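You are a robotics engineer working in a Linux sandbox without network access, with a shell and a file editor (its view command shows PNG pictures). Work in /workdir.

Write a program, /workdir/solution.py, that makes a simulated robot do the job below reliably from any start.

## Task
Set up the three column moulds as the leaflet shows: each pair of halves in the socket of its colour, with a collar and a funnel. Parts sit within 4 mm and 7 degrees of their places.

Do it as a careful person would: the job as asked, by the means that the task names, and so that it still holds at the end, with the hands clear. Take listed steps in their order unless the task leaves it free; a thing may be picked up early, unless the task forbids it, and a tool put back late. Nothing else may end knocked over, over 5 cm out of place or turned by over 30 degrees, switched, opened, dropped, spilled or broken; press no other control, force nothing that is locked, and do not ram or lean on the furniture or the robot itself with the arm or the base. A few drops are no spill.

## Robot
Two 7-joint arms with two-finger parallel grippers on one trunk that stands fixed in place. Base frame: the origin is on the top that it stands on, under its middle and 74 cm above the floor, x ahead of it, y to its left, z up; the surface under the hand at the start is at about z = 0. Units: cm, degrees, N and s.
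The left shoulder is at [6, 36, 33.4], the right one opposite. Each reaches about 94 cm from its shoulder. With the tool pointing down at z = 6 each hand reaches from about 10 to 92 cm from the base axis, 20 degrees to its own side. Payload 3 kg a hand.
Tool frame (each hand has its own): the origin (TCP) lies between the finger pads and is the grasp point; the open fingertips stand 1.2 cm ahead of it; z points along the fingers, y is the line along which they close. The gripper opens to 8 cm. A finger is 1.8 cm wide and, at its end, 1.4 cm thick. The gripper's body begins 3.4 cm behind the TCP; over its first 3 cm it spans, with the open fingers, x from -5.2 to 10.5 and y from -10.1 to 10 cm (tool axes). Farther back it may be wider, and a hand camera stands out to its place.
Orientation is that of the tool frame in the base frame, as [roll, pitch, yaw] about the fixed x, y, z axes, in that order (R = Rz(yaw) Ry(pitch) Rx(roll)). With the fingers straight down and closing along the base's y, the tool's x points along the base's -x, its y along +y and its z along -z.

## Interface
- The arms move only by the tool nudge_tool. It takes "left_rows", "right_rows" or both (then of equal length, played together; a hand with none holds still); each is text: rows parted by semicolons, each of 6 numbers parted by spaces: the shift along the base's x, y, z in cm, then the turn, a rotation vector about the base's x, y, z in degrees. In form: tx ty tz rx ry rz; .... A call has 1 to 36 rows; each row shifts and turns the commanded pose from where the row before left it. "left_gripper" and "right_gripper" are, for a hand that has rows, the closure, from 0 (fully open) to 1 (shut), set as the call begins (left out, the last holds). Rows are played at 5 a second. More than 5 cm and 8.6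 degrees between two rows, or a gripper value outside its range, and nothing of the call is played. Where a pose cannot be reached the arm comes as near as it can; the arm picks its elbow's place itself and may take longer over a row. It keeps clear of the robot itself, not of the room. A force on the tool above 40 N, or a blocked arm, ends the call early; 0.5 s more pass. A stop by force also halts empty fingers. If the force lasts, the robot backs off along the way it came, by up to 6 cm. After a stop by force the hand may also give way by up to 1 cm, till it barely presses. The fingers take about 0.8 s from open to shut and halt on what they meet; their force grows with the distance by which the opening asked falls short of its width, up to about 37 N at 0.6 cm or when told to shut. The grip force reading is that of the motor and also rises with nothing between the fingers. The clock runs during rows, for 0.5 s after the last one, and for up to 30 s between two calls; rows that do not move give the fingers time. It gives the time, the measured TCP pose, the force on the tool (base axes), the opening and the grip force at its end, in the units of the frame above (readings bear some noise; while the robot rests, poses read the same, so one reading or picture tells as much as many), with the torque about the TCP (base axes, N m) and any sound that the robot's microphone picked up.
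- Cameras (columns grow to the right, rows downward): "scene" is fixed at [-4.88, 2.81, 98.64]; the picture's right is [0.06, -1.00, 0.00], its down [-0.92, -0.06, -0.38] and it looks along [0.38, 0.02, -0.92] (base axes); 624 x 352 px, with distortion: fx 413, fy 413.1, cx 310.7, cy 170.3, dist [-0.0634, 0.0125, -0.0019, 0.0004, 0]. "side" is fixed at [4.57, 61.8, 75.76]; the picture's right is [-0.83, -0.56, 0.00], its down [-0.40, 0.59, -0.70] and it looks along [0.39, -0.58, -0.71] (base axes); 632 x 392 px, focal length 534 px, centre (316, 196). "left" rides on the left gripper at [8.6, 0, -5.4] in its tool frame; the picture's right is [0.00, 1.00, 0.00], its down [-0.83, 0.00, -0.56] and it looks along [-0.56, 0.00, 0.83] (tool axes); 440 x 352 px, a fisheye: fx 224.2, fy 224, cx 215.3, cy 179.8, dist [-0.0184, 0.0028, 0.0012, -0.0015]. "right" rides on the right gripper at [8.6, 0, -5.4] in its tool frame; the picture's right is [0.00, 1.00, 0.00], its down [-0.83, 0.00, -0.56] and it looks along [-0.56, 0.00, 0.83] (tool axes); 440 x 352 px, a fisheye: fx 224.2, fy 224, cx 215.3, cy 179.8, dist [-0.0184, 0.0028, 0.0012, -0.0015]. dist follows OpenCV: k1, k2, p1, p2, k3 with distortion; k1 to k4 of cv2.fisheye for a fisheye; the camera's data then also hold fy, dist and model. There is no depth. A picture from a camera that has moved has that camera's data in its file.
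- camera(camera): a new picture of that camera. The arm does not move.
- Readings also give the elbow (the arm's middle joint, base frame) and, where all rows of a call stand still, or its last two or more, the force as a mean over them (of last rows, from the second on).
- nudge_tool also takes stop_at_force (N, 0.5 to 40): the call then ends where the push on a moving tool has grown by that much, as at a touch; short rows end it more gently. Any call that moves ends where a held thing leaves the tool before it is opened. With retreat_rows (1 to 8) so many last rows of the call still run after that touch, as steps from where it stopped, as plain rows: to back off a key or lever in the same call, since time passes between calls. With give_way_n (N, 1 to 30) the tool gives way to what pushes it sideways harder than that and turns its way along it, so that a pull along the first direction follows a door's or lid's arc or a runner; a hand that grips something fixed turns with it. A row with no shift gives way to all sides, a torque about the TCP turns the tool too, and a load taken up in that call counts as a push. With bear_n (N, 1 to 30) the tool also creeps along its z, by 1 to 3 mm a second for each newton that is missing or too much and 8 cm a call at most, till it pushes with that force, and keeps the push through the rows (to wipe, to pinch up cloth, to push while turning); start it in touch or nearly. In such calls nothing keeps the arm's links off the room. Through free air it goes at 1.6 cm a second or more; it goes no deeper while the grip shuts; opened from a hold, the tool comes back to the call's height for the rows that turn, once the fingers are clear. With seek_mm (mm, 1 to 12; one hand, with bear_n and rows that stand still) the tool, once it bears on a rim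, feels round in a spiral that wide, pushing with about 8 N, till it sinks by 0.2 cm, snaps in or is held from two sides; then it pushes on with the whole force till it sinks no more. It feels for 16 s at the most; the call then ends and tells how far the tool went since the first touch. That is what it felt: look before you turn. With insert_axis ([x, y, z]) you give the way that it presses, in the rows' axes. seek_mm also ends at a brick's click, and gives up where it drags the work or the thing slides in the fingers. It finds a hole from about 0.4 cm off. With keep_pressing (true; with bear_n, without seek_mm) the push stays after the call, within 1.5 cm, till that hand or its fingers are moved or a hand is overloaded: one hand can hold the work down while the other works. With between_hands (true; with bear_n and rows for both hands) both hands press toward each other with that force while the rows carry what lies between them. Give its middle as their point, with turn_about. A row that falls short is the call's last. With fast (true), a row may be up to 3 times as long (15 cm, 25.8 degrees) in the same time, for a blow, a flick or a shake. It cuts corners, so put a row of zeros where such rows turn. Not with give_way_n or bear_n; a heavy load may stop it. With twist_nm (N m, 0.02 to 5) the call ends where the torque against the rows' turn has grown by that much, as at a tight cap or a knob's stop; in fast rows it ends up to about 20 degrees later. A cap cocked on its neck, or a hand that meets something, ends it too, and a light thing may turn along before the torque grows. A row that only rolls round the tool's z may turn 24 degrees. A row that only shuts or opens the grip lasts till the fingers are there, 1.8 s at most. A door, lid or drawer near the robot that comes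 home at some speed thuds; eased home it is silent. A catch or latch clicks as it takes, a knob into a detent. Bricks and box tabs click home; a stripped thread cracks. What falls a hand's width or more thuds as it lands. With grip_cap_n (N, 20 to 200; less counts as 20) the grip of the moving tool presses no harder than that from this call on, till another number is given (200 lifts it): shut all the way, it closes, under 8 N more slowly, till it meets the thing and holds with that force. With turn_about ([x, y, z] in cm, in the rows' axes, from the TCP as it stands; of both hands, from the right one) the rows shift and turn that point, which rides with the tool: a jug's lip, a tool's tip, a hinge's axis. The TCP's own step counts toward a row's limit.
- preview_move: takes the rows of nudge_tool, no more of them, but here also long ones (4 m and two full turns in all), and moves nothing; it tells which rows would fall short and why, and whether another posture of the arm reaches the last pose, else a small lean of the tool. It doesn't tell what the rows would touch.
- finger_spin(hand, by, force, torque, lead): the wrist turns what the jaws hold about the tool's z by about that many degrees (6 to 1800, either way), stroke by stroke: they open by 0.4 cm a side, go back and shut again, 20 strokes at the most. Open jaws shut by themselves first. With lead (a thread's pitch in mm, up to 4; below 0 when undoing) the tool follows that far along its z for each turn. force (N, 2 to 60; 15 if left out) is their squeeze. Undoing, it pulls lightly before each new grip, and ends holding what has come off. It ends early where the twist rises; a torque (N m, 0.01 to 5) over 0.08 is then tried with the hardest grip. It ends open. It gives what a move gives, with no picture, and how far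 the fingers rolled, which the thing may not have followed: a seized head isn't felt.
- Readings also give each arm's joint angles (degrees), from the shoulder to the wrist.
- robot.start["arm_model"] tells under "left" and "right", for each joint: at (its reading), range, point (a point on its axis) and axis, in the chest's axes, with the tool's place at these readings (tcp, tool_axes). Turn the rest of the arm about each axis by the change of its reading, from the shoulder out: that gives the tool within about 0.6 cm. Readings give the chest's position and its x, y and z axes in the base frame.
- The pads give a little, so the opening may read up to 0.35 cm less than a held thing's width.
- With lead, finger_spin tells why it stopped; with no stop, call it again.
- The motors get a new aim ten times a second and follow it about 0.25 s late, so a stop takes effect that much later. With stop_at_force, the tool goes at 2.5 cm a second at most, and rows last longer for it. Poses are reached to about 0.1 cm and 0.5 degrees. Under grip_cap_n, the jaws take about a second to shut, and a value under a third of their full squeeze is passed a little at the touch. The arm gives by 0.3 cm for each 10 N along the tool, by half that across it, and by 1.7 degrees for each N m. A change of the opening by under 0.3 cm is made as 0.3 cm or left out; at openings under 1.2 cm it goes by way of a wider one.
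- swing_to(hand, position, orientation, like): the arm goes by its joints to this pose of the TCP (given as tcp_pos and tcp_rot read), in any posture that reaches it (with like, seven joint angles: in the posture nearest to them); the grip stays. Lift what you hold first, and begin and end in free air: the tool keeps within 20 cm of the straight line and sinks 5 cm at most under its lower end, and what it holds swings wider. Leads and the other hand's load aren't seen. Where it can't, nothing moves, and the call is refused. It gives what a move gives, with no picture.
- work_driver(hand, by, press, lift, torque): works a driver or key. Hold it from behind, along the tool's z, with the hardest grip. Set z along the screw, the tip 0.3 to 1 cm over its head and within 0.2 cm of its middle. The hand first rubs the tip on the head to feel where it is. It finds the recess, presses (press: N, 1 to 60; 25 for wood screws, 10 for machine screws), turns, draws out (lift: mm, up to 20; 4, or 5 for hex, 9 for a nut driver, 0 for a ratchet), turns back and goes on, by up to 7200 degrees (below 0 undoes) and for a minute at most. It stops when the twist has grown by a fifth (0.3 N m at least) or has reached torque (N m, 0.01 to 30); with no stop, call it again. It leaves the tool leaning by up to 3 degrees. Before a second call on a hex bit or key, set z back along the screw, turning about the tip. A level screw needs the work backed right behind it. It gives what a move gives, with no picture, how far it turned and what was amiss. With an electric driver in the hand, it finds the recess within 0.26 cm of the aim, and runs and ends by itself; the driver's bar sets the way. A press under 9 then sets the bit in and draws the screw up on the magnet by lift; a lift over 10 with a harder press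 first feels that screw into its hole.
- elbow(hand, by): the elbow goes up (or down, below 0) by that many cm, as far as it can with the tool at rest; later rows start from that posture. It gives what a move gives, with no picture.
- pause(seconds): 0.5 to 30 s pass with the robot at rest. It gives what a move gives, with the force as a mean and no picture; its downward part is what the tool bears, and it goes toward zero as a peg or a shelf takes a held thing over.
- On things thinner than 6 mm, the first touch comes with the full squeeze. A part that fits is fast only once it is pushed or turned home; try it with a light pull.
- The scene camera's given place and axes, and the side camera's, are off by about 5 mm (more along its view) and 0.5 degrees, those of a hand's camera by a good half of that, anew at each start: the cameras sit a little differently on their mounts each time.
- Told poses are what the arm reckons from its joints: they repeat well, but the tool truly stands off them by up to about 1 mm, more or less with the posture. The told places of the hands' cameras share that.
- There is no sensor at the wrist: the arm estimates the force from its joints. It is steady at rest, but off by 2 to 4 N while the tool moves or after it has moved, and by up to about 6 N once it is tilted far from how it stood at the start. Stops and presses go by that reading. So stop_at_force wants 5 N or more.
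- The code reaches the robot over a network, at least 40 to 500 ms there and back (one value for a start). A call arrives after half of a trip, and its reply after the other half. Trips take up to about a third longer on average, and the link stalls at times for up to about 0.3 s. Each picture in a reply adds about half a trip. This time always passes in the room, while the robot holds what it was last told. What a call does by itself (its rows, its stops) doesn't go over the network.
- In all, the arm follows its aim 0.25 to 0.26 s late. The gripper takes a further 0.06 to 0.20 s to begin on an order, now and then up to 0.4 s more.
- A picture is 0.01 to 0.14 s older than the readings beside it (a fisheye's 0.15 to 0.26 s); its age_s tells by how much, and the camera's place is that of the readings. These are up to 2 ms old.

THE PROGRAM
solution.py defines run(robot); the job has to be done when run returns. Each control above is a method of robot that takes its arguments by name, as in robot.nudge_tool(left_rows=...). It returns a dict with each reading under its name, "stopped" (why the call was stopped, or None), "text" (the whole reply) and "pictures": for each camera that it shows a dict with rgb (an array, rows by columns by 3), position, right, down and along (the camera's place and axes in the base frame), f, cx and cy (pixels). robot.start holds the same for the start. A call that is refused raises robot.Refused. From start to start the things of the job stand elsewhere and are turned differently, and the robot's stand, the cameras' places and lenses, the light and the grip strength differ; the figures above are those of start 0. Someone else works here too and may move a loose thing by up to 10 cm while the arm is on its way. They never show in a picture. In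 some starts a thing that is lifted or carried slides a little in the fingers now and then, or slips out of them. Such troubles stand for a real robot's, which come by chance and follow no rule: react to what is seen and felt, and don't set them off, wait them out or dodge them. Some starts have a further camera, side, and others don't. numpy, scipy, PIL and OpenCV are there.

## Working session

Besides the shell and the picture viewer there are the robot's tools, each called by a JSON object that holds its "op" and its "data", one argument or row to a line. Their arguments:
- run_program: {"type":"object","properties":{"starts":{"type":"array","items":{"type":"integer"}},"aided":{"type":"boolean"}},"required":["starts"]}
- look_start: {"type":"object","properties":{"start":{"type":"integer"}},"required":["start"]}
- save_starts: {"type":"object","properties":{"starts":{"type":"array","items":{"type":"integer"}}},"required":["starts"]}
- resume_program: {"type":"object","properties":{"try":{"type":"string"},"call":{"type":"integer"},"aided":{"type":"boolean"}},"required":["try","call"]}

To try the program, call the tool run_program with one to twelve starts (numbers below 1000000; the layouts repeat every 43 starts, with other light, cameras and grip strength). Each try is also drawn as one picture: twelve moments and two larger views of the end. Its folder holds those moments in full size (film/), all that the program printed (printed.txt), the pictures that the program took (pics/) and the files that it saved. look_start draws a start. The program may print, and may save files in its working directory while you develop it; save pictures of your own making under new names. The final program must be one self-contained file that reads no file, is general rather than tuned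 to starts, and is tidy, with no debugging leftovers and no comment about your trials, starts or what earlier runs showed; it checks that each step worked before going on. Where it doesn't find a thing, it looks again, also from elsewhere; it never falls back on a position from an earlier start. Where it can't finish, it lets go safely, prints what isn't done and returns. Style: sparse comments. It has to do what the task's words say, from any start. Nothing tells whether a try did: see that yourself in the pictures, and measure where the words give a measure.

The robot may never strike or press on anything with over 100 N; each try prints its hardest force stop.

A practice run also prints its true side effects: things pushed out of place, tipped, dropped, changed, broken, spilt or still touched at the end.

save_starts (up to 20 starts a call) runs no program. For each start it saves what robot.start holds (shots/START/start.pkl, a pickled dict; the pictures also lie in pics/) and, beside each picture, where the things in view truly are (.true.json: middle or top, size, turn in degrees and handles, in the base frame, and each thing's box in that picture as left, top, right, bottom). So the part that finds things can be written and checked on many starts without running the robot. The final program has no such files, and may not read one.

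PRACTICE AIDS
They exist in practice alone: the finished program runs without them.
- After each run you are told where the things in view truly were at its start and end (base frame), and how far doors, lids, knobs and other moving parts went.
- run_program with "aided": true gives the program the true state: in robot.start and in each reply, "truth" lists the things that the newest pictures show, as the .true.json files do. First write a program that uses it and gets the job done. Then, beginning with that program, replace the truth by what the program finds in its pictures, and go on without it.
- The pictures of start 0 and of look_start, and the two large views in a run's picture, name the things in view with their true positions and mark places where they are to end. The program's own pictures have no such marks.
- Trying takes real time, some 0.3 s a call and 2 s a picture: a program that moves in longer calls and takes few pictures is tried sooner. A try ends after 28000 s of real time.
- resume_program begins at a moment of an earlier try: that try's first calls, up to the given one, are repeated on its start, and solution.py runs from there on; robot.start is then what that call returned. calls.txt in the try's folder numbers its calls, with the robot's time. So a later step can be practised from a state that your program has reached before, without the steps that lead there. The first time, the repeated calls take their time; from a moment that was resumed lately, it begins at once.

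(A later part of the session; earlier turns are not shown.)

```bash
cd /workdir && cat src/a_head.py src/b_arm.py
```

```text
"""Sets up three column moulds: the pairs of halves in their sockets, then the collars, then the funnels.

Lengths are in cm, angles in degrees, poses are 4 x 4 matrices in the base frame.
"""
import heapq
import itertools
from collections import namedtuple

import cv2
import numpy as np
from scipy.spatial.transform import Rotation

HANDS = ("left", "right")
COLOURS = ("green", "yellow", "purple")


class Setback(Exception):
    """A step did not work out; it is worth looking again and retrying."""


class GiveUp(Exception):
    """The job cannot be finished."""


# ---------------------------------------------------------------- geometry

def pose(shift=(0, 0, 0), turn=(0, 0, 0)):
    shift, turn = np.broadcast_arrays(np.asarray(shift, float), np.asarray(turn, float))
    T = np.zeros(shift.shape[:-1] + (4, 4))
    R = Rotation.from_rotvec(np.radians(turn).reshape(-1, 3)).as_matrix()
    T[..., :3, :3], T[..., :3, 3], T[..., 3, 3] = R.reshape(shift.shape + (3,)), shift, 1
    return T


def spin(axis, angle):
    return pose(turn=np.multiply.outer(angle, np.eye(3)["xyz".index(axis)]))


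def raised(T, height):
    return pose((0, 0, height)) @ T


def apply(T, points):
    return points @ np.swapaxes(T[..., :3, :3], -1, -2) + T[..., None, :3, 3]


def unit(v):
    return v / (np.linalg.norm(v, axis=-1, keepdims=True) + 1e-12)


def difference(A, B):
    """The shift and the turn (base axes) that take A to B."""
    R = B[..., :3, :3] @ np.swapaxes(A[..., :3, :3], -1, -2)
    turn = Rotation.from_matrix(R.reshape(-1, 3, 3)).as_rotvec(degrees=True).reshape(R.shape[:-1])
    return B[..., :3, 3] - A[..., :3, 3], turn


def apart(A, B):
    shift, turn = difference(A, B)
    return np.linalg.norm(shift, axis=-1), np.linalg.norm(turn, axis=-1)


def displaced(T, shift, turn=(0, 0, 0)):
    """T shifted, and turned about its own origin, in base axes."""
    out = pose(turn=turn) @ T
    out[..., :3, 3] = T[..., :3, 3]
    return pose(shift) @ out


def line(A, B, step=3.0):
    shift, turn = difference(A, B)
    count = int(max(np.linalg.norm(shift), np.linalg.norm(turn) / 3) / step) + 1
    t = np.arange(1, count + 1)[:, None] / count
    return list(displaced(A, t * shift, t * turn))


def lean_of(T):
    """Angle between the z axis of T and the vertical."""
    return np.degrees(np.arccos(np.clip(abs(T[..., 2, 2]), 0, 1)))


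def box(x, y, z, frame=np.eye(4)):
    """A box from its ranges, as (pose, half sizes)."""
    ranges = np.array([r if isinstance(r, tuple) else (-r, r) for r in (x, y, z)], float)
    return frame @ pose(ranges.mean(1)), np.ptp(ranges, axis=1) / 2


def placed(T, boxes):
    return [(T @ frame, half) for frame, half in boxes]


def stacked(boxes):
    return np.array([b[0] for b in boxes]), np.array([b[1] for b in boxes])


def box_gap(first, second):
    """Least separation between two sets of boxes; below zero where they overlap."""
    if not first or not second:
        return np.inf
    (A, a), (B, b) = stacked(first), stacked(second)
    local = np.abs(np.einsum("jkl,ijk->ijl", B[:, :3, :3], A[:, None, :3, 3] - B[:, :3, 3]))
    rough = (local - b).max(2) - np.linalg.norm(a, axis=1)[:, None]
    i, j = np.nonzero(rough < 4)
    if not len(i):
        return rough.min()
    Ra, Rb = np.swapaxes(A[i, :3, :3], 1, 2), np.swapaxes(B[j, :3, :3], 1, 2)
    axes = np.concatenate([Ra, Rb, unit(np.cross(Ra[:, :, None], Rb[:, None]).reshape(-1, 9, 3))], 1)
    span = np.abs(np.einsum("nak,nk->na", axes, A[i, :3, 3] - B[j, :3, 3]))
    for R, half in ((Ra, a[i]), (Rb, b[j])):
        span -= (np.abs(axes @ np.swapaxes(R, 1, 2)) * half[:, None]).sum(2)
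    span[np.linalg.norm(axes, axis=2) < 0.9] = -np.inf
    return span.max(1).min()


def point_gap(points, boxes):
    """Distance from each point to the nearest of the boxes."""
    out = np.full(points.shape[:-1], np.inf)
    for frame, half in boxes:
        d = np.abs((points - frame[:3, 3]) @ frame[:3, :3]) - half
        out = np.minimum(out, np.linalg.norm(np.maximum(d, 0), axis=-1))
    return out


def height_range(boxes):
    frames, half = stacked(boxes)
    reach = (np.abs(frames[:, 2, :3]) * half).sum(1)
    return (frames[:, 2, 3] - reach).min(), (frames[:, 2, 3] + reach).max()


# ---------------------------------------------------------------- the arms

DOWN = spin("y", 180)
JOINT_LOW = np.array([-164, -99, -164, 6, -164, -33, -209.0])
JOINT_HIGH = np.array([164, 99, 164, 174, 164, 179, 119.0])
JOINT_SIGN = np.array([1, 1, 1, -1, 1, -1, 1.0])
JOINT_ZERO = np.array([0, 0, 0, 0, 0, 180, 0.0])
JOINT_WEIGHT = np.array([1, 1, 0.8, 0.8, 0.5, 0.5, 0.3])
LINKS = ((0, 33.4, 0), (0, 0, -90), (0, 31.6, 90), (8.25, 0, 90), (-8.25, 38.4, -90), (0, 0, 90), (8.8, 20.7, 90))
# The left arm is the mirror image of the right one.
ROOT = {"right": pose((6, -36, 0)), "left": pose((6, 36, 0)) @ np.diag([1, -1, 1, 1.0])}
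FLANGE = {"right": np.diag([-1, -1, 1, 1.0]), "left": np.diag([-1, 1, 1, 1.0])}
PARK = np.array([0, -45, -62, 128, -38, 60, 0.0])
MAST = [box((-10, 5.2), 5.2, (0, 8)), box((-10, 7.3), 3.2, (8, 13)), box((-12, 2), 3.2, (13, 110))]

# Capsules round the links: (link, one end, other end, radius).
CAPSULES = (
    (0, (0, 0, -30), (0, 0, -22), 7), (0, (0, 0, -18), (0, -2, -8), 5.7), (0, (0, -7.5, 0), (0, 7.5, 0), 5.8),
    (0, (0, -3, -9), (0, -6, -3), 5.7), (1, (0, -3, 6), (0, -9, 3), 5.7), (1, (0, -10, 2), (0, -21, 0), 5.7),
    (2, (0, 0, -9), (5, 4, -3), 5.7), (2, (8.25, -6, 0), (8.25, 6, 0), 5.8), (3, (-4, 4, 4), (-8.25, 10, 0), 5.7),
    (4, (0, 0, -27), (0, 1, -20), 5.7), (4, (0, 6, -18), (0, 9.5, -5), 3.6), (4, (0, 0, 0), (0, 8, 0), 5.2),
    (5, (4, 0, 0), (8.8, -2, 0), 4.7), (5, (8.8, 1, 0), (8.8, 4.5, 0), 4.7), (6, (0, 0, -15), (0, 0, -12), 4.5),
    (6, (0, -7.2, -6.4), (0, 7.2, -6.4), 3.4), (6, (0, -7.2, -9.5), (0, 7.2, -9.5), 3.4),
    (6, (5, 0, -9), (9.3, 0, -6.4), 2.9), (6, (0, -3.5, -0.6), (0, 3.5, -0.6), 1.9))
BALL_LINK, BALL_AT, BALL_RADIUS = map(np.array, zip(*[
    (index, np.r_[p, 1], radius) for index, a, b, radius in CAPSULES
    for p in np.linspace(a, b, int(1.3 * np.linalg.norm(np.subtract(a, b)) / radius) + 2)]))
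FOREARM = (BALL_LINK == 4) & (BALL_AT[:, 2] < -15)
MAY_MEET = (np.outer(BALL_LINK == 0, BALL_LINK >= 4) | np.outer(BALL_LINK <= 2, BALL_LINK >= 5)
            | np.outer(FOREARM, BALL_LINK == 6))
LIMB = (BALL_LINK > 0) & (BALL_LINK < 6)
HAND_BODY = [box(3.2, 10.2, (-13, -3.4)), box((3, 8), 1.5, (-12, -6.6)),
             box(2.2, 2.3, (-2.6, 0), pose((8.6, 0, -5.4), (0, -34, 0)))]


def finger_boxes(opening):
    sides = spin("z", np.array([0, 180]))
    return [box(width, (opening / 2, opening / 2 + thick), z, side) for side in sides
            for width, thick, z in ((0.9, 1.4, (-0.6, 1.2)), (1.05, 2.1, (-2, -0.6)), (1.05, 2.7, (-3.4, -2)))]


def link(index, angle):
    a, d, twist = LINKS[index]
    ct, st, c, s = np.cos(np.radians(twist)), np.sin(np.radians(twist)), np.cos(angle), np.sin(angle)
    T = np.zeros(np.shape(angle) + (4, 4))
    T[..., 0, 0], T[..., 0, 1], T[..., 0, 3] = c, -s, a
    T[..., 1, 0], T[..., 1, 1], T[..., 1, 2], T[..., 1, 3] = s * ct, c * ct, -st, -d * st
    T[..., 2, 0], T[..., 2, 1], T[..., 2, 2], T[..., 2, 3] = s * st, c * st, ct, d * ct
    T[..., 3, 3] = 1
    return T


def link_frames(hand, q):
    """The frames of the seven links; the last is the tool's."""
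    angles = np.radians(q * JOINT_SIGN + JOINT_ZERO)
    frames = list(itertools.accumulate((link(i, angles[..., i]) for i in range(7)), np.matmul, initial=ROOT[hand]))
    return np.stack(frames[1:7] + [frames[7] @ FLANGE[hand]], -3)


def tool_at(hand, q):
    return link_frames(hand, q)[..., 6, :, :]


def balls(hand, q):
    return np.einsum("...nij,nj->...ni", link_frames(hand, q)[..., BALL_LINK, :3, :], BALL_AT)


def ball_gaps(A, B):
    square = (A * A).sum(-1)[..., None] + (B * B).sum(-1)[..., None, :] - 2 * A @ np.swapaxes(B, -1, -2)
    return np.sqrt(np.abs(square)) - BALL_RADIUS[:, None] - BALL_RADIUS


def joint_margin(q):
    stretched = q[..., 3] - 32
    return np.minimum(np.minimum(q - JOINT_LOW, JOINT_HIGH - q).min(-1), stretched)


def postures(hand, T):
    """Postures that put the tool at T, solved in closed form for a range of angles of the last joint."""
    q7 = np.arange(JOINT_LOW[6] + 2, JOINT_HIGH[6], 2.0)
    wrist = np.linalg.inv(ROOT[hand]) @ T @ FLANGE[hand] @ np.linalg.inv(link(6, np.radians(q7)))
    shoulder = np.einsum("nji,nj->ni", wrist[:, :3, :3], (0, 0, LINKS[0][1]) - wrist[:, :3, 3])
    offset, upper, fore = LINKS[3][0], LINKS[2][1], LINKS[4][1]
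    a, b = np.hypot(upper, offset), np.hypot(fore, offset)
    found = []
    with np.errstate(invalid="ignore"):
        t4 = (np.arccos((a * a + b * b - (shoulder ** 2).sum(1)) / (2 * a * b))
              - np.pi - np.arctan2(offset, upper) - np.arctan2(offset, fore))
        across, along = (np.einsum("nji,j->ni", link(3, t4)[:, :3, :3], (-offset, 0, -upper))[:, :2] + (offset, -fore)).T
        for branch in (1, -1):
            t6 = np.arctan2(*shoulder.T[:2]) + branch * np.arccos(along / np.hypot(*shoulder.T[:2]))
            s = np.einsum("nij,nj->ni", link(5, t6)[:, :3, :3], shoulder) * np.sign(across)[:, None]
            t5 = np.arctan2(-s[:, 1], s[:, 0])
            R = wrist[:, :3, :3] @ np.swapaxes((link(3, t4) @ link(4, t5) @ link(5, t6))[:, :3, :3], 1, 2)
            for k in (1, -1):
                t = np.c_[np.arctan2(k * R[:, 1, 2], k * R[:, 0, 2]), k * np.arccos(R[:, 2, 2]),
                          np.arctan2(k * R[:, 2, 1], -k * R[:, 2, 0]), t4, t5, t6]
                found.append(np.c_[((np.degrees(t) - JOINT_ZERO[:6]) * JOINT_SIGN[:6] + 180) % 360 - 180, q7])
        q = np.vstack(found)
        return q[joint_margin(q) > 0]


def follow(hand, q, T):
    """Brings the postures q to the nearby pose T with the least joint motion."""
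    mirror = np.linalg.det(ROOT[hand])
    for _ in range(3):
        frames = link_frames(hand, q)
        axes = frames[:, :, :3, 2] * JOINT_SIGN[:, None] * mirror
        arms = frames[:, 6:, :3, 3] - frames[:, :, :3, 3]
        Jt = np.concatenate([np.cross(axes, arms), 30 * axes], 2)
        shift, turn = difference(frames[:, 6], T)
        error = np.c_[shift, 30 * np.radians(turn)][..., None]
        q = q + np.degrees(Jt @ np.linalg.solve(np.swapaxes(Jt, 1, 2) @ Jt + 0.3 * np.eye(6), error))[..., 0]
    return q, apart(tool_at(hand, q), T)[0] < 0.1


def travel(q0, q1):
    return np.linalg.norm((q1 - q0) * JOINT_WEIGHT, axis=-1)


class Space:
    """What one arm has to keep clear of: itself, the other arm, the tall things, and all that lies below floor."""

    def __init__(self, hand, other_joints, tall, floor):
        self.hand, self.tall, self.floor = hand, tall, floor
        self.other = balls(HANDS[hand == "left"], other_joints)

    def robot_gap(self, B):
        own = ball_gaps(B, B)[:, MAY_MEET].min(1)
        mast = (point_gap(B, MAST) - BALL_RADIUS).min(1) + 1
        return np.min([own, mast, ball_gaps(B, self.other).min((1, 2))], 0)

    def room_gap(self, points, radii):
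        return (np.minimum(point_gap(points, self.tall), points[..., 2] - self.floor) - radii).min(1)

    def strain(self, q):
        """How awkward the postures are while the hand works low; infinite where they are ruled out."""
        B = balls(self.hand, q)
        margin, robot, room = joint_margin(q), self.robot_gap(B), self.room_gap(B[:, LIMB], BALL_RADIUS[LIMB])
        cost = (np.maximum(12 - margin, 0) ** 2 / 15 + np.maximum(6 - robot, 0) ** 2 / 2
                + np.maximum(6 - room, 0) ** 2 / 3 + (abs(q[:, 2]) + abs(q[:, 4])) / 90)
        return np.where((margin > 1.5) & (robot > 1.2) & (room > 1), cost, np.inf)

    def entry(self, path, near):
        """(cost, posture at path[0]) for running along the path, coming from the posture near."""
        q = postures(self.hand, path[-1])
        if not len(q):
            return np.inf, None
        cost = self.strain(q)
        order = np.argsort(cost + travel(near, q) / 100)
        order = order[np.isfinite(cost[order])]
        order = np.r_[order[:10], order[10::max(len(order) // 20, 1)]]
        q, cost = q[order], cost[order]
        for T in [T for a, b in itertools.pairwise(path[::-1]) for T in line(a, b)]:
            if len(q):
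                q, reached = follow(self.hand, q, T)
                cost = np.maximum(cost, np.where(reached, self.strain(q), np.inf))
                q, cost = q[np.isfinite(cost)], cost[np.isfinite(cost)]
        if not len(q):
            return np.inf, None
        cost = cost + travel(near, q) / 100
        return cost.min(), q[cost.argmin()]

    def gaps(self, q, load):
        B, T = balls(self.hand, q), tool_at(self.hand, q)
        robot, room = self.robot_gap(B), self.room_gap(B[:, BALL_LINK > 0], BALL_RADIUS[BALL_LINK > 0])
        if len(load):
            points = apply(T, load)
            room = np.minimum(room, self.room_gap(points, 0))
            for body, radii in ((B[:, BALL_LINK < 5], BALL_RADIUS[BALL_LINK < 5]), (self.other[None], BALL_RADIUS)):
                spacing = np.linalg.norm(points[:, :, None] - body[:, None], axis=-1) - radii
                robot = np.minimum(robot, spacing.min((1, 2)))
            robot = np.minimum(robot, point_gap(points, MAST).min(1))
        return np.c_[robot, room, joint_margin(q), (T[:, 2, 2] < -0.3) * 9.0]

    def route(self, start, goal, load, rng):
        """Postures to pass, in straight joint moves, from start to goal; load: carried points in tool axes."""
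        wanted = np.array([4, 2.5, 2, 1.0])
        ends = np.array([start, goal])
        end_gaps = np.minimum(self.gaps(ends, load) - 0.3, wanted)

        def allowed(q):
            eased = end_gaps[:, None] + (travel(ends[:, None], q)[..., None] - 4).clip(0) / 8
            return (self.gaps(q, load) >= np.minimum(eased.min(0), wanted)).all(1)

        def free(a, b):
            q = np.linspace(a, b, int(travel(a, b) / 2) + 2)
            return allowed(q[::5]).all() and allowed(q).all()

        if free(start, goal):
            return [goal]
        lifted = []
        for q, away in itertools.product(ends, ((0, 0, 3), (2, 0, 2), (-1, 0, 3))):
            T = tool_at(self.hand, q)
            for step in range(1, 7):
                q = follow(self.hand, q[None], displaced(T, np.multiply(away, step)))[0][0]
                lifted.append(q)
        between = start + rng.random((600, 1)) * (goal - start)
        vias = np.vstack([lifted, between + rng.normal(size=(600, 7)) * rng.uniform(5, 45, (600, 1))])
        vias = vias[allowed(vias)]
        from_start, to_goal = [], []
        for via in vias[np.argsort(travel(start, vias) + travel(goal, vias))][:150]:
            out, back = free(start, via), free(via, goal)
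            if out and back:
                return [via, goal]
            for a, b in [(via, b) for b in to_goal[-6:] if out] + [(a, via) for a in from_start[-6:] if back]:
                if free(a, b):
                    return [a, b, goal]
            from_start += [via] * bool(out)
            to_goal += [via] * bool(back)
        return None
```

```bash
cd /workdir && cat src/c_things.py src/d_plan.py src/e_body.py
```

```text
# ---------------------------------------------------------------- the things

SOCKET_X = dict(zip(COLOURS, (-8.5, 0, 8.5)))
SOCKET_FLOOR, STAND_TOP = 1.2, 3.4
SEAT_HEIGHT = {"half": SOCKET_FLOOR + 5.5, "collar": SOCKET_FLOOR + 10, "funnel": SOCKET_FLOOR + 12}
LEAFLET_FACE = pose((0, -9.65, 0), (-28, 0, 0))


def disc(radius, z):
    return [box(radius, 0.42 * radius, z, spin("z", a)) for a in (0, 45, 90, 135)]


# A part's origin is its middle, a fixture's lies on the table. A half's groove faces its -y.
SOLIDS = {
    "half": [box(2.2, 0.9, (-5.5, 3.7)), box(2, (-0.9, 0.7), (3.7, 5.5))],
    "collar": [box(2.55, (1.7, 2.15), 0.8, spin("z", a)) for a in (0, 180)]
              + [box((2.1, 2.55), 2.15, 0.8, spin("z", a)) for a in (0, 180)],
    "funnel": disc(2.38, (0.6, 2.25)) + disc(1.5, (-0.6, 0.6)) + [box(0.6, 0.6, (-2.25, -0.6))],
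    "stand": [box(13, 5, (0, STAND_TOP))],
    "rack": [box(7.5, 8.5, (0, 2.8))],
    "tray": [box(7.5, 10, (0, 1.6))],
    "leaflet": [box(21, (0, 10), (0, 30), LEAFLET_FACE), box(90, (12, 40), (0, 150))],
}
EXTENT = {"half": (2.2, 0.9, 5.5), "collar": (2.55, 2.15, 0.8), "funnel": (2.38, 2.38, 2.25)}
TABLE = box(200, 200, (-10, 0))
CORNERS = np.array(list(itertools.product((-1, 1), repeat=3)))


class Thing:
    def __init__(self, kind, colour, T):
        self.kind, self.colour, self.T = kind, colour, T
        self.seat = None

    def __str__(self):
        return f"{self.colour} half" if self.kind == "half" else self.kind

    def solids(self):
        return placed(self.T, SOLIDS[self.kind])


def seats(kind, colour, stand):
    """The poses in which a part of this kind is in place on the column of this colour."""
    middle = stand.T @ pose((SOCKET_X[colour], 0, SEAT_HEIGHT[kind]))
    if kind == "half":
        return list(middle @ spin("z", np.array([0, 180])) @ pose((0, 0.9, 0)))
    if kind == "collar":
        return [middle @ spin("z", a) @ spin("x", b) for a in (0, 180) for b in (0, 180)]
    return list(middle @ spin("z", np.arange(0, 360, 30)))


# ---------------------------------------------------------------- grasps

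# tool: its pose in the part's frame; fits: whether the part can be seated from this grasp.
Grasp = namedtuple("Grasp", "cost tool width opening fits")
Plan = namedtuple("Plan", "hand part grasp goal")
LEANS = (0, 10, -10, 20, -20, 30, -30, 40, -40, 50, -50)


def pinch(point, closing, lean):
    """Both tool poses that close along the level direction closing and lean about it."""
    return pose(point) @ spin("z", closing - 90) @ spin("y", lean) @ DOWN @ spin("z", np.array([0, 180]))


def tip_depth(lean):
    return 1.2 * np.cos(np.radians(lean)) + 0.9 * abs(np.sin(np.radians(lean)))


def half_grasps():
    for lean in LEANS:
        for y in (0.2, 0.55, 0.9):
            for cost, z, width in ((0, 3.2, 4.4), (1.5, 3.85 + tip_depth(lean), 4.0)):
                for tool in pinch((0, y, z), 0, lean):
                    yield Grasp(cost + y * 2 + abs(lean) / 12, tool, width, width + 1, True)
    for lean in (45, 60, 90, -45, -60, -90):
        for y, z in itertools.product((0.5, 0.8, -0.5, -0.8), (2.6, 0)):
            for tool in pinch((0, y, z), 0, lean):
                yield Grasp(6, tool, 4.4, 5.4, z > 0)
    for lean, side, z in itertools.product((45, 60, 90), (1, -1), (2.5, 0)):
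        for tool in pinch((1.7 * side, 0, z), 90, lean * side):
            yield Grasp(8, tool, 1.8, 3, False)


def collar_grasps():
    for lean, flip in itertools.product(LEANS, spin("x", np.array([0, 180]))):
        z = tip_depth(lean) - 0.6
        for closing, width in ((90, 4.3), (0, 5.1)):
            for cost, along, up in ((0, 0, 0), (1.5, 0, 0.5), (3, 1.1, 0), (3, -1.1, 0), (4, 1.1, 0.5), (4, -1.1, 0.5)):
                for tool in pinch((along * (closing == 90), along * (closing == 0), z + up), closing, lean):
                    yield Grasp(cost + abs(lean) / 8, flip @ tool, width, width + 0.9, True)
        for closing, wall in ((0, 2.325), (90, 1.925), (180, 2.325), (270, 1.925)):
            for tool in spin("z", closing) @ pinch((wall, 0, z), 0, lean):
                yield Grasp(5 + abs(lean) / 8, flip @ tool, 0.45, 1.4, False)


def funnel_grasps():
    for closing, lean in itertools.product(range(0, 180, 30), LEANS + (60, -60, 90, -90, 120, -120, 150, -150)):
        for tool in pinch((0, 0, 1.7), closing, lean):
            yield Grasp(abs(lean) / 12, tool, 4.76, 5.7, abs(lean) <= 60)


GRASPS = {"half": list(half_grasps()), "collar": list(collar_grasps()), "funnel": list(funnel_grasps())}

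# ---------------------------------------------------------------- planning

RISE = (0, 0.7, 1.5, 3, 5, 8, 12)


def tilt_cost(tool):
    lean = np.degrees(np.arccos(np.clip(-tool[2, 2], -1, 1)))
    return (lean / 20) ** 2 if lean < 56 else np.inf


def clearance_cost(tool, grasp, solids):
    """How tight it is for the hand to come straight down to this pose, and to shut and open there."""
    fingers = finger_boxes(grasp.opening) + finger_boxes(grasp.width - 0.3)[::3]
    lifts = pose(np.outer(RISE, (0, 0, 1))) @ tool
    gaps = []
    for boxes, least in ((fingers, 0.08), (HAND_BODY, 0.45)):
        gaps.append(box_gap([b for T in lifts for b in placed(T, boxes)], solids) - least)
        if gaps[-1] < 0:
            return np.inf
    return 5 * max(0.4 - gaps[0], 0) + 3 * max(1.2 - gaps[1], 0)


class Planner:
    """Chooses the hand, the part, the grasp and the goal of one carry."""

    def __init__(self, world, body):
        self.world, self.known = world, {}
        self.joints = {hand: body.joints(hand) for hand in HANDS}
        self.spaces = {hand: world.work_space(hand) for hand in HANDS}
        self.idle = {hand: travel(self.joints[hand], PARK) < 10 for hand in HANDS}

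    def remembered(self, function, *arguments):
        key = (function.__name__,) + tuple(np.round(a, 2).tobytes() if isinstance(a, np.ndarray) else id(a)
                                           for a in arguments)
            self.known[key] = function(*arguments)

    def room(self, part, grasp, T):
        tool = T @ grasp.tool
        if box_gap(placed(tool, HAND_BODY), placed(T, SOLIDS[part.kind])) < 0.4:
            return np.inf
        return clearance_cost(tool, grasp, self.world.solids(part))

    def reach(self, hand, tool, top):
        return self.spaces[hand].entry([top, tool], self.joints[hand])[0]

    def stages(self, plan):
        """The costs of a plan, the ones that are quick to work out first."""
        hand, part, grasp, goal = plan
        for T in (part.T, goal):
            yield self.remembered(self.room, part, grasp, T)
        for T in (part.T, goal):
            tool = T @ grasp.tool
            yield self.remembered(self.reach, hand, tool, self.world.hover(tool, part, T))

    def best(self, options):
        """options: (cost, part, grasp, goal). The cheapest plan that can be carried out, or None."""
        queue = []
        for cost, part, grasp, goal in options:
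            cost += grasp.cost + tilt_cost(part.T @ grasp.tool) + tilt_cost(goal @ grasp.tool)
            if np.isfinite(cost):
                cost += apart(part.T, goal)[1] / 180
                for hand in HANDS:
                    plan = Plan(hand, part, grasp, goal)
                    queue.append((cost + 2 * self.idle[hand] + 4 * HOPE, len(queue), plan, self.stages(plan)))
        heapq.heapify(queue)
        while queue:
            cost, index, plan, stages = heapq.heappop(queue)
            more = next(stages, None)
            if more is None:
                self.cost = cost
                return plan
            if np.isfinite(more):
                heapq.heappush(queue, (cost + more - HOPE, index, plan, stages))
        return None


HOPE = 1.5

# ---------------------------------------------------------------- moving

class Body:
    """The robot's controls, in terms of poses and postures."""

    def __init__(self, robot):
        self.robot, self.state = robot, robot.start
        self.rng = np.random.default_rng(0)

    def tool(self, hand):
        T = pose(self.state[hand + "_tcp_pos"])
        T[:3, :3] = Rotation.from_euler("xyz", self.state[hand + "_tcp_rot"], degrees=True).as_matrix()
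        return T

    def joints(self, hand):
        return np.array(self.state[hand + "_joint angles"], float)

    def opening(self, hand):
        return self.state[hand + "_finger_gap"]

    def force(self, hand):
        return np.array(self.state[hand + "_ft_force"], float)

    def rows(self, hand, targets, step):
        path = [self.tool(hand)]
        for target in targets:
            path += line(path[-1], target, step)
        return [" ".join(f"{v:.4f}" for v in np.r_[difference(a, b)]) for a, b in itertools.pairwise(path)]

    def play(self, hand, rows, **options):
        """Plays the rows; tells why they were cut short, or None."""
        for first in range(0, len(rows), 36):
            self.state = self.robot.nudge_tool(**{hand + "_rows": ";".join(rows[first:first + 36])}, **options)
            if self.state["stopped"]:
                return self.state["stopped"]
        return None

    def move(self, hand, *targets, step=2.5):
        stopped = self.play(hand, self.rows(hand, targets, step))
        distance, angle = apart(self.tool(hand), targets[-1])
        if stopped or distance > 0.6 or angle > 3:
            raise Setback(f"the {hand} hand did not get there: {stopped or 'it fell short'}")

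    def feel(self, hand, *targets, step=0.15, force=6):
        """Moves slowly, till a touch; tells whether there was one."""
        return bool(self.play(hand, self.rows(hand, targets, step), stop_at_force=force))

    def grip(self, hand, opening):
        self.play(hand, ["0 0 0 0 0 0"] * 3, **{hand + "_gripper": float(np.clip(1 - opening / 8, 0, 1))})

    def swing(self, hand, goal, space, load=()):
        """Goes to the posture goal by short joint moves."""
        route = space.route(self.joints(hand), goal, load, self.rng)
        if route is None:
            raise Setback(f"no clear way for the {hand} arm")
        for via in route:
            start = self.joints(hand)
            for q in np.linspace(start, via, int(np.abs((via - start) * JOINT_WEIGHT).max() / 45) + 2)[1:]:
                T = tool_at(hand, q)
                angles = Rotation.from_matrix(T[:3, :3]).as_euler("xyz", degrees=True)
                try:
                    self.state = self.robot.swing_to(hand=hand, position=T[:3, 3].tolist(),
                                                     orientation=angles.tolist(), like=q.tolist())
                except self.robot.Refused as refusal:
                    raise Setback(f"the {hand} arm cannot swing: {refusal}") from None
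                if self.state["stopped"]:
                    raise Setback(f"the {hand} arm was stopped: {self.state['stopped']}")
```

```bash
cd /workdir && cat src/f_shapes.py src/g_view.py src/h_fit.py src/i_search.py
```

```text
# ---------------------------------------------------------------- what the things look like

# Sample points along the edges, with their directions and the normals of the two faces that meet there.
Edges = namedtuple("Edges", "points tangents first second")
Mesh = namedtuple("Mesh", "quads normals edges radius")


def ring(outline, z):
    return np.c_[outline, np.full(len(outline), z)]


def rectangle(x, y, at=(0, 0)):
    return np.array([(-x, -y), (x, -y), (x, y), (-x, y)]) + at


def loft(rings, spacing):
    """Quads between anticlockwise rings that run up the outside, and samples of their edges."""
    V = np.array(rings, float)
    W = np.roll(V, -1, 1)
    quads = np.stack([V[:-1], W[:-1], W[1:], V[1:]], 2)
    N = unit(np.cross(W[1:] - V[:-1], V[1:] - W[:-1]))
    samples = []
    for edges in ((V[1:-1], W[1:-1], N[:-1], N[1:]), (V[:-1], V[1:], np.roll(N, 1, 1), N)):
        for a, b, first, second in zip(*(e.reshape(-1, 3) for e in edges)):
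            length = np.linalg.norm(b - a)
            count = max(round(length / spacing), 1)
            if length > 0.24 and first @ second < 0.9995:
                samples += [(a + (b - a) * (i + 0.5) / count, unit(b - a), first, second) for i in range(count)]
    return quads.reshape(-1, 4, 3), N.reshape(-1, 3), np.array(samples)


def marking(outline, z, spacing):
    """The edges of something that shows on a level face."""
    samples = loft([ring(outline, z - 0.2), ring(outline, z), ring(outline * 0 + outline.mean(0), z)], spacing)[2]
    samples[:, 2] = 0
    return np.zeros((0, 4, 3)), np.zeros((0, 3)), samples


def mesh(*pieces):
    quads, normals, samples = map(np.concatenate, zip(*pieces))
    return Mesh(quads, normals, Edges(*np.swapaxes(samples, 0, 1)), np.linalg.norm(quads, axis=-1).max())


def block(x, y, low, high, spacing):
    return loft([ring(rectangle(0, 0), low), ring(rectangle(x, y), low), ring(rectangle(x, y), high),
                 ring(rectangle(0, 0), high)], spacing)


def half_mesh(groove):
    def section(x, back, front=None):
        face = np.array([(-x, 0), *groove, (x, 0)]) - (0, 0.9)
        rear = np.c_[face[::-1, 0], np.full(len(face), back)]
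        if front is not None:
            face[:, 1] = front
        return np.vstack([face, rear])

    body, neck, seam = section(2.2, 0.9), section(2, 0.7), section(1.9, 0.62, 0.62)
    return mesh(loft([ring(seam, -5.5), ring(body, -5.5), ring(body, 3.7), ring(neck, 3.7), ring(neck, 5.5),
                      ring(seam, 5.5)], 0.4))


def circle(radius, angles):
    return radius * np.c_[np.cos(np.radians(angles)), np.sin(np.radians(angles))]


def collar_mesh():
    profile = ((0, 0), (0, -0.8), (0.43, -0.8), (0.43, 0.8), (0, 0.8), (0, 0))
    return mesh(loft([ring(rectangle(2.1 + out, 1.7 + out), z) for out, z in profile], 0.35))


FUNNEL_PROFILE = ((0.4, -1.5), (0.4, -2.25), (0.65, -2.25), (0.7, -1), (1.4, -1), (1.4, -0.75), (1.0, -0.75),
                  (2.36, 1.15), (2.36, 2.25), (2.2, 2.25), (2.2, 1.2), (0.5, -1), (0.4, -1.5))


def funnel_mesh():
    return mesh(loft([ring(circle(r, np.arange(0, 360, 15)), z) for r, z in FUNNEL_PROFILE], 0.4))


def stand_mesh():
    marks = [rectangle(2.425, 2.025, (x, 0)) for x in SOCKET_X.values()]
    marks += [rectangle(2.2, 0.55, (x, y)) for x in SOCKET_X.values() for y in (-3.65, 3.65)]
    return mesh(block(13, 5, 0, STAND_TOP, 0.8), *(marking(outline, STAND_TOP, 0.8) for outline in marks))


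def leaflet_mesh():
    quads, normals, samples = block(21, 0.05, 0, 30, 2)
    R = LEAFLET_FACE[:3, :3].T
    samples = samples @ R
    samples[:, 0] += LEAFLET_FACE[:3, 3]
    return mesh((apply(LEAFLET_FACE, quads), normals @ R, samples))


MESHES = {
    ("half", "green"): half_mesh(circle(1.04, np.linspace(180, 0, 9))),
    ("half", "yellow"): half_mesh([(-1.12, 0), (-0.56, 0.96), (0.56, 0.96), (1.12, 0)]),
    ("half", "purple"): half_mesh([(-1.38, 0), (0, 1.38), (1.38, 0)]),
    ("collar", None): collar_mesh(), ("funnel", None): funnel_mesh(), ("stand", None): stand_mesh(),
    ("rack", None): mesh(block(7.5, 8.5, 0, 2.8, 0.8)), ("tray", None): mesh(block(7.5, 10, 0, 1.6, 0.8)),
    ("leaflet", None): leaflet_mesh(),
}
CUBE = mesh(block(1, 1, -1, 1, 9))

# ---------------------------------------------------------------- pictures

def sample(image, pixels):
    """The image at these places, interpolated."""
    flat = pixels.reshape(-1, 2).astype(np.float32)
    padded = np.resize(flat, (len(flat) // 1000 + 1, 1000, 2)) if len(flat) else np.zeros((1, 1, 2), np.float32)
    values = cv2.remap(image, padded, None, cv2.INTER_LINEAR)
    return values.reshape((-1,) + image.shape[2:])[:len(flat)].reshape(pixels.shape[:-1] + image.shape[2:])


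def ramp(value, low, high):
    return np.clip((value - low) / (high - low), 0, 1)


def colour_classes(rgb, table_pixels):
    """How much each pixel looks like each material, from 0 to 1."""
    rgb = cv2.GaussianBlur(rgb, (0, 0), 0.6)
    some = rgb[::4, ::4].reshape(-1, 3)
    grey = np.median(some[(some.min(1) > 0.72 * some.max(1)) & (some.min(1) > 0.15)], 0)
    R, G, B = np.moveaxis(rgb * (grey.mean() / grey), 2, 0)
    a, b = (R - G) / (R + G + B + 0.05), (R / 2 + G / 2 - B) / (R + G + B + 0.05)
    value = np.max([R, G, B], 0)
    plain = sample(np.dstack([value, np.hypot(a, b)]), table_pixels)
    plain = plain[plain[:, 1] < 0.05, 0]
    value = value / (np.median(plain) if len(plain) > 30 else grey.mean())
    classes = {
        "green": ramp(-a, 0.03, 0.08) * ramp(b, 0, 0.04),
        "yellow": ramp(b - 1.5 * a, 0.07, 0.105) * ramp(a, 0, 0.03),
        "purple": ramp(a - 0.6 * b, 0.025, 0.06) * ramp(b, 0.06, 0.02) * ramp(a, 0, 0.015),
        "funnel": ramp(a - 0.6 * b, 0.05, 0.1) * ramp(a, 0.11, 0.18)}
    uncoloured = 1 - np.max(list(classes.values()), 0)
    classes["collar"] = ramp(value, 0.85, 0.6) * np.maximum(uncoloured, ramp(value, 0.4, 0.3) * 0.7)
    classes["wood"] = ramp(b, 0.06, 0.1) * ramp(a, 0.015, 0.035) * ramp(value, 0.5, 0.7) * uncoloured
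    classes["white"] = ramp(value, 1.12, 1.3) * ramp(np.hypot(a, b), 0.08, 0.05)
    return {name: image.astype(np.float32) for name, image in classes.items()}


class Eye:
    """Where a hand's camera sits in the tool frame."""

    def __init__(self, picture, tool):
        told = pose(picture["position"])
        told[:3, :3] = Rotation.from_matrix(np.array([picture[a] for a in ("right", "down", "along")]).T).as_matrix()
        self.T, self.calibrated = np.linalg.solve(tool, told), False


class View:
    def __init__(self, picture, eye, tool, opening):
        self.eye, self.tool = eye, tool
        self.focal, self.centre = np.array([picture["f"], picture["fy"]]), np.array([picture["cx"], picture["cy"]])
        self.distortion = np.r_[picture["dist"][::-1], 1]
        self.rgb = picture["rgb"].astype(np.float32) / 255
        self.size = np.array(self.rgb.shape[1::-1])
        gripper = placed(tool, finger_boxes(opening) + [box(3.2, 10.2, (-13, -3.4))])
        self.gripper = np.concatenate([apply(frame, CUBE.quads * (half + 0.03)) for frame, half in gripper])
        table = self.project(np.mgrid[12:42:2, -44:45:2, 0:1].reshape(3, -1).T)
        self.likeness = colour_classes(self.rgb, table[self.shows(table)])

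    @property
    def camera(self):
        return self.tool @ self.eye.T

    def project(self, points):
        camera = self.camera
        local = (points - camera[:3, 3]) @ camera[:3, :3]
        r = np.hypot(local[..., 0], local[..., 1]) + 1e-9
        angle = np.arctan2(r, local[..., 2]).clip(0, 1.3)
        return local[..., :2] * (angle * np.polyval(self.distortion, angle ** 2) / r)[..., None] * self.focal + self.centre

    def shows(self, pixels, border=4):
        inside = ((pixels > border) & (pixels < self.size - 1 - border)).all(-1)
        return inside & (np.linalg.norm(pixels - self.centre, axis=-1) < self.focal[0] - border)

    def hidden(self, points, things):
        """Which of the points lie behind the gripper or behind a face of the things."""
        origin = self.camera[:3, 3]
        rays = points - origin
        lengths = np.linalg.norm(rays, axis=1)
        rays = rays / lengths[:, None]
        groups = [self.gripper]
        for thing in things:
            shape, to = MESHES[thing.kind, thing.colour], thing.T[:3, 3] - origin
            if (np.linalg.norm(np.cross(rays, to), axis=1) < shape.radius).any():
                groups.append(apply(thing.T, shape.quads))
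        Q = np.concatenate(groups) - origin
        N = np.cross(Q[:, 2] - Q[:, 0], Q[:, 3] - Q[:, 1])
        offset = (N * Q[:, 0]).sum(1)
        Q, N, offset = (a[offset < -1e-6] for a in (Q, N, offset))
        sides = np.cross(np.roll(Q, -1, 1), Q)
        i, j = np.nonzero((rays @ sides[:, 0].T >= -1e-9) & (rays @ sides[:, 2].T >= -1e-9))
        hit = (np.einsum("nk,nsk->ns", rays[i], sides[j][:, 1::2]) >= -1e-9).all(1)
        i, j = i[hit], j[hit]
        depth = offset[j] / np.minimum((rays[i] * N[j]).sum(1), -1e-12)
        return np.bincount(i, depth < lengths[i] - 0.12, len(points)) > 0


def facing(edges, origins):
    """For cameras at origins (thing's axes): which edge points are on the outline, and which on a crease."""
    first, second = (origins @ N.T - (edges.points * N).sum(1) for N in (edges.first, edges.second))
    flat = ~edges.first.any(1)
    outline = ((first > 0) != (second > 0)) & ~flat
    crease = ((first > 0) | flat) & (second > 0) & ((edges.first * edges.second).sum(1) < 0.88)
    return outline, crease


Trace = namedtuple("Trace", "points pixels normals outline weight")


def trace(view, thing, things):
    """The edge points of the thing that the view shows, with their normals in the picture, pointing outward."""
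    edges = MESHES[thing.kind, thing.colour].edges
    outline, crease = facing(edges, np.linalg.solve(thing.T, view.camera[:, 3])[:3])
    points = apply(thing.T, edges.points)
    pixels = view.project(points)
    keep = np.flatnonzero((outline | crease) & view.shows(pixels))
    keep = keep[~view.hidden(points[keep], [thing] + [t for t in things if t is not thing])]
    along, out = (view.project(points[keep] + 0.01 * v[keep] @ thing.T[:3, :3].T) - pixels[keep]
                  for v in (edges.tangents, edges.first + edges.second))
    normals = unit(along)[:, ::-1] * (1, -1)
    normals *= np.where((normals * out).sum(1) < 0, -1, 1)[:, None]
    weight = np.minimum(np.linalg.norm(along, axis=1) * 20, 1)
    return Trace(edges.points[keep], pixels[keep], normals, outline[keep], weight)

# ---------------------------------------------------------------- fitting shapes to pictures

def find_edges(view, thing, seen, radius):
    """How far along each normal the picture's edge lies, and how much to trust it."""
    steps = np.arange(-radius - 2.5, radius + 2.6, 0.5)
    across = seen.pixels[:, None] + steps[:, None] * seen.normals[:, None]
    beside = (seen.normals[:, ::-1] * (1, -1))[:, None]
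    profile = sample(view.rgb, np.stack([across - beside, across, across + beside])).mean(0)
    slope = np.linalg.norm(profile[:, 5:-1] - profile[:, 1:-5] + profile[:, 4:-2] - profile[:, 2:-4], axis=2)
    before, peak, after = slope[:, :-2], slope[:, 1:-1], slope[:, 2:]
    trust = np.clip((peak - 0.035) / 0.1, 0, 1) * (peak >= before) * (peak > after)
    if thing.kind in EXTENT:
        likeness = sample(view.likeness[thing.colour or thing.kind], across)
        trust *= np.maximum(likeness[:, :-8], likeness[:, 2:-6])
    best = (trust * peak ** 0.5 * np.exp(-(steps[4:-4] / (radius + 0.5)) ** 2)).argmax(1)
    before, peak, after, trust = (a[np.arange(len(best)), best] for a in (before, peak, after, trust))
    return steps[4:-4][best] + 0.25 * np.clip((before - after) / np.minimum(before - 2 * peak + after, -1e-9), -1, 1), trust


def fit(thing, views, others, spread, radii=(4, 2.5, 1.5, 1.5), axes=np.eye(3), eye=None):
    """Moves the thing, and the eye if one is given, so that its edges lie on those in the views.

    spread: how far off its pose may be, as three shifts and three turns along the axes.
    """
    start, eye_start = thing.T, eye.T if eye else None
    basis = np.kron(np.eye(2), axes)
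    prior = np.zeros((12, 12))
    prior[:6, :6] = basis @ np.diag(np.power(spread, -2.0)) @ basis.T
    prior[6:, 6:] = np.eye(6) * (4 if eye else 1e9)
    for radius in radii:
        rows, misses, weights = [], [], []
        for view in views:
            seen = trace(view, thing, others)
            miss, trust = find_edges(view, thing, seen, radius)
            points = apply(thing.T, seen.points)
            pull = ((view.project(points[:, None] + 0.01 * np.eye(3)) - seen.pixels[:, None]) @ seen.normals[..., None])[..., 0] * 100
            turn = [np.radians(np.cross(points - T[:3, 3], pull)) for T in (thing.T, view.camera)]
            rows.append(np.c_[pull, turn[0], -pull @ view.tool[:3, :3], -turn[1] @ view.tool[:3, :3]])
            misses.append(miss)
            weights.append(trust * seen.weight * np.where(seen.outline | (thing.kind == "stand"), 1, 0.5))
        J, miss, weight = map(np.concatenate, (rows, misses, weights))
        drift = np.concatenate([*difference(start, thing.T), *(difference(eye_start, eye.T) if eye else [np.zeros(6)])])
        step = np.zeros(12)
        for scale in radius * np.array([1, 0.6, 0.4, 0.3]):
            w = weight / (1 + ((miss - J @ step) / scale) ** 2) ** 2 / max(radius / 2, 1) ** 2
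            step = np.linalg.solve(J.T @ (J * w[:, None]) + prior, J.T @ (w * miss) - prior @ drift)
        thing.T = displaced(thing.T, step[:3], step[3:6])
        if eye:
            eye.T = displaced(eye.T, step[6:9], step[9:])
    fit.residual = (miss - J @ step)[weight > 0.3]


def agreement(thing, views, others):
    """The share of the thing's edges that the views bear out, and how many edge points that rests on."""
    hits, total = 0, 1e-6
    for view in views:
        seen = trace(view, thing, others)
        miss, trust = find_edges(view, thing, seen, 1.5)
        weight = seen.weight * np.where(seen.outline | (thing.kind == "stand"), 1, 0.4)
        hits, total = hits + weight @ (trust * np.exp(-(miss / 1.1) ** 2)), total + weight.sum()
    return hits / (total + 5), total

# ---------------------------------------------------------------- searching the table

CELL = 0.4
GRID_LOW, GRID_SIZE = np.array([4, -58, 0.2]), (150, 290, 42)
PART_COUNT = {("half", "green"): 2, ("half", "yellow"): 2, ("half", "purple"): 2, ("collar", None): 3, ("funnel", None): 3}
FREE, UPRIGHT = (1, 1, 1, 15, 15, 15), (1, 1, 0.01, 0.01, 0.01, 4)


def evidence(views, names):
    """For each material, how surely the views together put it in each cell of the space over the table."""
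    cells = (np.indices(GRID_SIZE, np.float32).reshape(3, -1).T * CELL + GRID_LOW).astype(np.float32)
    sums, weights = np.zeros((2, len(names), len(cells)), np.float32)
    for view in views:
        distance = np.linalg.norm(cells - view.camera[:3, 3].astype(np.float32), axis=1)
        near = np.flatnonzero(distance < 58)
        pixels = view.project(cells[near])
        shown = view.shows(pixels)
        near, (column, row) = near[shown], np.rint(pixels[shown]).astype(int).T
        free = np.ones(view.rgb.shape[:2], np.float32)
        for quad in view.project(view.gripper):
            cv2.fillConvexPoly(free, np.rint(quad).astype(np.int32), 0)
        weight = cv2.erode(free, np.ones((9, 9)))[row, column] * (30 / np.maximum(distance[near], 25)) ** 2
        coloured = np.max([view.likeness[name] for name in COLOURS + ("funnel",)], 0)
        for k, name in enumerate(names):
            own = view.likeness[name]
            sums[k, near] += weight * own[row, column]
            weights[k, near] += weight * (1 - 0.6 * np.maximum(coloured - own, 0))[row, column]
    return dict(zip(names, (sums / (weights + 0.15)) ** 2))


def cell_offsets(points):
    return np.rint(points / CELL).astype(np.int32) @ np.array([GRID_SIZE[1] * GRID_SIZE[2], GRID_SIZE[2], 1], np.int32)


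def cell_places(index):
    return np.stack(np.unravel_index(index, GRID_SIZE), -1) * CELL + GRID_LOW


def grid(*axes):
    return np.array(list(itertools.product(*(np.atleast_1d(axis) for axis in axes))), float)


def around(x, y, z):
    return np.vstack([grid((-x, x), np.linspace(-y, y, 7)[1:-1], z), grid(np.linspace(-x, x, 7)[1:-1], (-y, y), z)])


# Where a fixture shows which material: (material, weight, points).
SIGNS = {
    "stand": [(colour, 1, grid(x + np.array([-1.4, 0, 1.4]), (-3.65, 3.65), 3.3)) for colour, x in SOCKET_X.items()]
             + [("white", 1, grid((-12, -4.25, 4.25, 12), (-4, -2, 0, 2, 4), 3.3)), ("white", -1, around(14.2, 6.2, 3.3))],
    "rack": [("wood", 1, around(6.7, 7.7, 2.6)), ("wood", 0.5, grid((-4, 0, 4), (-2.8, 2.8), 2.6)),
             ("wood", -1, around(8.5, 9.5, 2.6))],
    "tray": [("wood", 1, around(6.8, 9.3, 1.4)), ("wood", 0.5, grid(0, (-7, -3.3, 0, 3.3, 7), 1.4)),
             ("wood", -1, around(8.5, 11, 1.4))],
    "leaflet": [("white", 1, apply(LEAFLET_FACE, grid(np.linspace(-20, 20, 15), 0, (0.9, 6, 12)))),
                ("white", 1, apply(LEAFLET_FACE, grid((-20, 20), 0, np.arange(1, 13, 2)))),
                ("white", -1, apply(LEAFLET_FACE, grid((-22.5, 22.5), 0, np.arange(1, 9, 2)))),
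                ("white", -1, grid(np.linspace(-20, 20, 15), -11, 0.2))],
}


def find_fixture(kind, found, views, others):
    """The fixture, where it agrees best with the views."""
    anchors = cell_offsets(grid(np.arange(0, GRID_SIZE[0], 2), np.arange(0, GRID_SIZE[1], 2), 0) * CELL)
    turns = spin("z", np.arange(0, 180 if kind in ("rack", "tray") else 360, 4))
    scores = np.zeros((len(turns), len(anchors)), np.float32)
    for name, weight, points in SIGNS[kind]:
        for score, offsets in zip(scores, cell_offsets(apply(turns, points) - (0, 0, GRID_LOW[2]))):
            score += weight * found[name].take(offsets[:, None] + anchors, mode="clip").mean(0)
    tried = []
    for turn, anchor in zip(*np.unravel_index(np.argsort(-scores, axis=None)[:300], scores.shape)):
        T = pose(cell_places(anchors[anchor]) * (1, 1, 0)) @ turns[turn]
        if len(tried) < 4 and all(np.dot(apart(T, other), (1, 0.1)) > 3 for other, _ in tried):
            tried.append((T, Thing(kind, None, T)))
    for _, thing in tried:
        fit(thing, views, others, UPRIGHT, (8, 6, 4, 3, 2))
    return max((thing for _, thing in tried), key=lambda thing: agreement(thing, views, others)[0])


def orientations(step, most, rolls):
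    """Poses whose z axes lean by up to most degrees, about step apart, each with these rolls."""
    leans = [spin("z", a) @ spin("y", lean) for lean in np.arange(0, most + 1, step)
             for a in np.linspace(0, 360, max(round(360 / step * np.sin(np.radians(lean))), 1), endpoint=False)]
    return (np.array(leans)[:, None] @ spin("z", np.asarray(rolls, float))).reshape(-1, 4, 4)


# The search poses of a part, points in its material (the first is the anchor) and points just outside it.
Probe = namedtuple("Probe", "turns inside outside twins")
PROBES = {
    "half": Probe(orientations(11.25, 90, np.arange(0, 180, 15)),
                  np.vstack([[(0, 0, 0)], grid((-1.7, 1.7), 0, (5.1, -5.1, 2)), grid((-1.7, 1.7), (-0.5, 0.5), (-3, 0, 4.8))]),
                  np.vstack([grid((-2.9, 2.9), 0, (-4, 0, 3, 5)), grid((-1.3, 1.3), (-1.6, 1.6), (-4, 0, 3, 5)),
                             grid((-1.5, 0, 1.5), 0, (-6.3, 6.3))]),
                  pose(turn=[(0, 0, 0), (0, 0, 180), (180, 0, 0), (0, 180, 0)])),
    "collar": Probe(orientations(15, 90, np.arange(0, 360, 10)),
                    np.vstack([[(0, 1.92, 0.4)], grid((-2.3, 2.3), (-1.9, 1.9), 0.4), [(0, -1.92, 0.4)],
                               around(2.32, 1.92, (-0.4, 0.5))]),
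                    np.vstack([around(3.2, 2.8, 0.6), around(1.3, 0.9, 0.7)]), np.eye(4)[None]),
    "funnel": Probe(orientations(15, 180, [0]),
                    np.vstack([[(0, 0, 0)], ring(circle(2.1, np.r_[0:360:90]), 1.9), [(0, 0, -1.9), (0, 0, -1.2)],
                               ring(circle(2.1, np.r_[45:360:90]), 1.9), ring(circle(1.1, np.r_[0:360:90]), -0.3)]),
                    np.vstack([ring(circle(r, np.r_[0:360:45]), z) for r, z in ((3.1, 1.8), (2.3, -0.8), (1.5, -2), (2, 3))]),
                    np.eye(4)[None]),
}


def likely_poses(kind, found, vague, count):
    """Distinct poses in which a part fills the cells found for its material and leaves those round it empty."""
    turns, inside, outside, twins = PROBES[kind]
    anchors = np.flatnonzero(found > 0.3)
    anchors = anchors[np.argsort(-found[anchors])[:8000]].astype(np.int32)
    within, without = (cell_offsets(apply(turns, points - inside[0])) for points in (inside, outside))
    filled = np.maximum(found, vague)
    rough = sum(filled.take(offsets[:, None] + anchors, mode="clip") for offsets in within.T[:7])
    turn, anchor = np.nonzero(rough > max(2.5, np.percentile(rough[::5, ::3], 97) if rough.size else 0))
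    anchor = anchors[anchor]
    score = (filled.take(within[turn] + anchor[:, None], mode="clip").mean(1)
             - found.take(without[turn] + anchor[:, None], mode="clip").mean(1))
    order = np.argsort(-score)[:40000]
    poses = pose(cell_places(anchor[order])) @ turns[turn[order]] @ pose(-inside[0])
    chosen, nearby = [], np.zeros(len(poses))
    while len(poses) and len(chosen) < count:
        best = poses[0]
        chosen.append(best)
        distance = np.linalg.norm(poses[:, :3, 3] - best[:3, 3], axis=1)
        alike = np.einsum("nij,ij->nj", poses[:, :3, :3], best[:3, :3])
        alike = alike[:, 2] > 0.9 if kind == "funnel" else np.abs(alike).min(1) > 0.93
        nearby += distance < 2.2
        keep = ~(alike & (distance < 1.1)) & (nearby < 3)
        poses, nearby = poses[keep], nearby[keep]
    return [T @ twin for T in chosen for twin in twins]


def best_views(views, point, count=4):
    shown = [view for view in views if view.shows(view.project(point), 14) and not view.hidden(point[None], [])[0]]
    return sorted(shown, key=lambda view: np.linalg.norm(view.camera[:3, 3] - point))[:count]


def overlap(first, second):
    return box_gap(first.solids(), second.solids()) < -0.35 and apart(first.T, second.T)[0] < 8


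def find_parts(kind, colour, wanted, found, vague, views, others):
    """Up to wanted parts of one sort, the surest first."""
    tried = []
    for T in likely_poses(kind, found, vague, 3 * wanted + 4):
        part, near = Thing(kind, colour, T), best_views(views, T[:3, 3], 5)
        if len(near) > 1:
            fit(part, near, others, FREE, (4, 3, 2, 1.5, 1.5))
            part.score = agreement(part, near, others)[0]
            tried.append(part)
    parts = []
    for part in sorted(tried, key=lambda part: -part.score):
        if len(parts) < wanted and not any(overlap(part, other) for other in parts):
            parts.append(part)
    return parts
```

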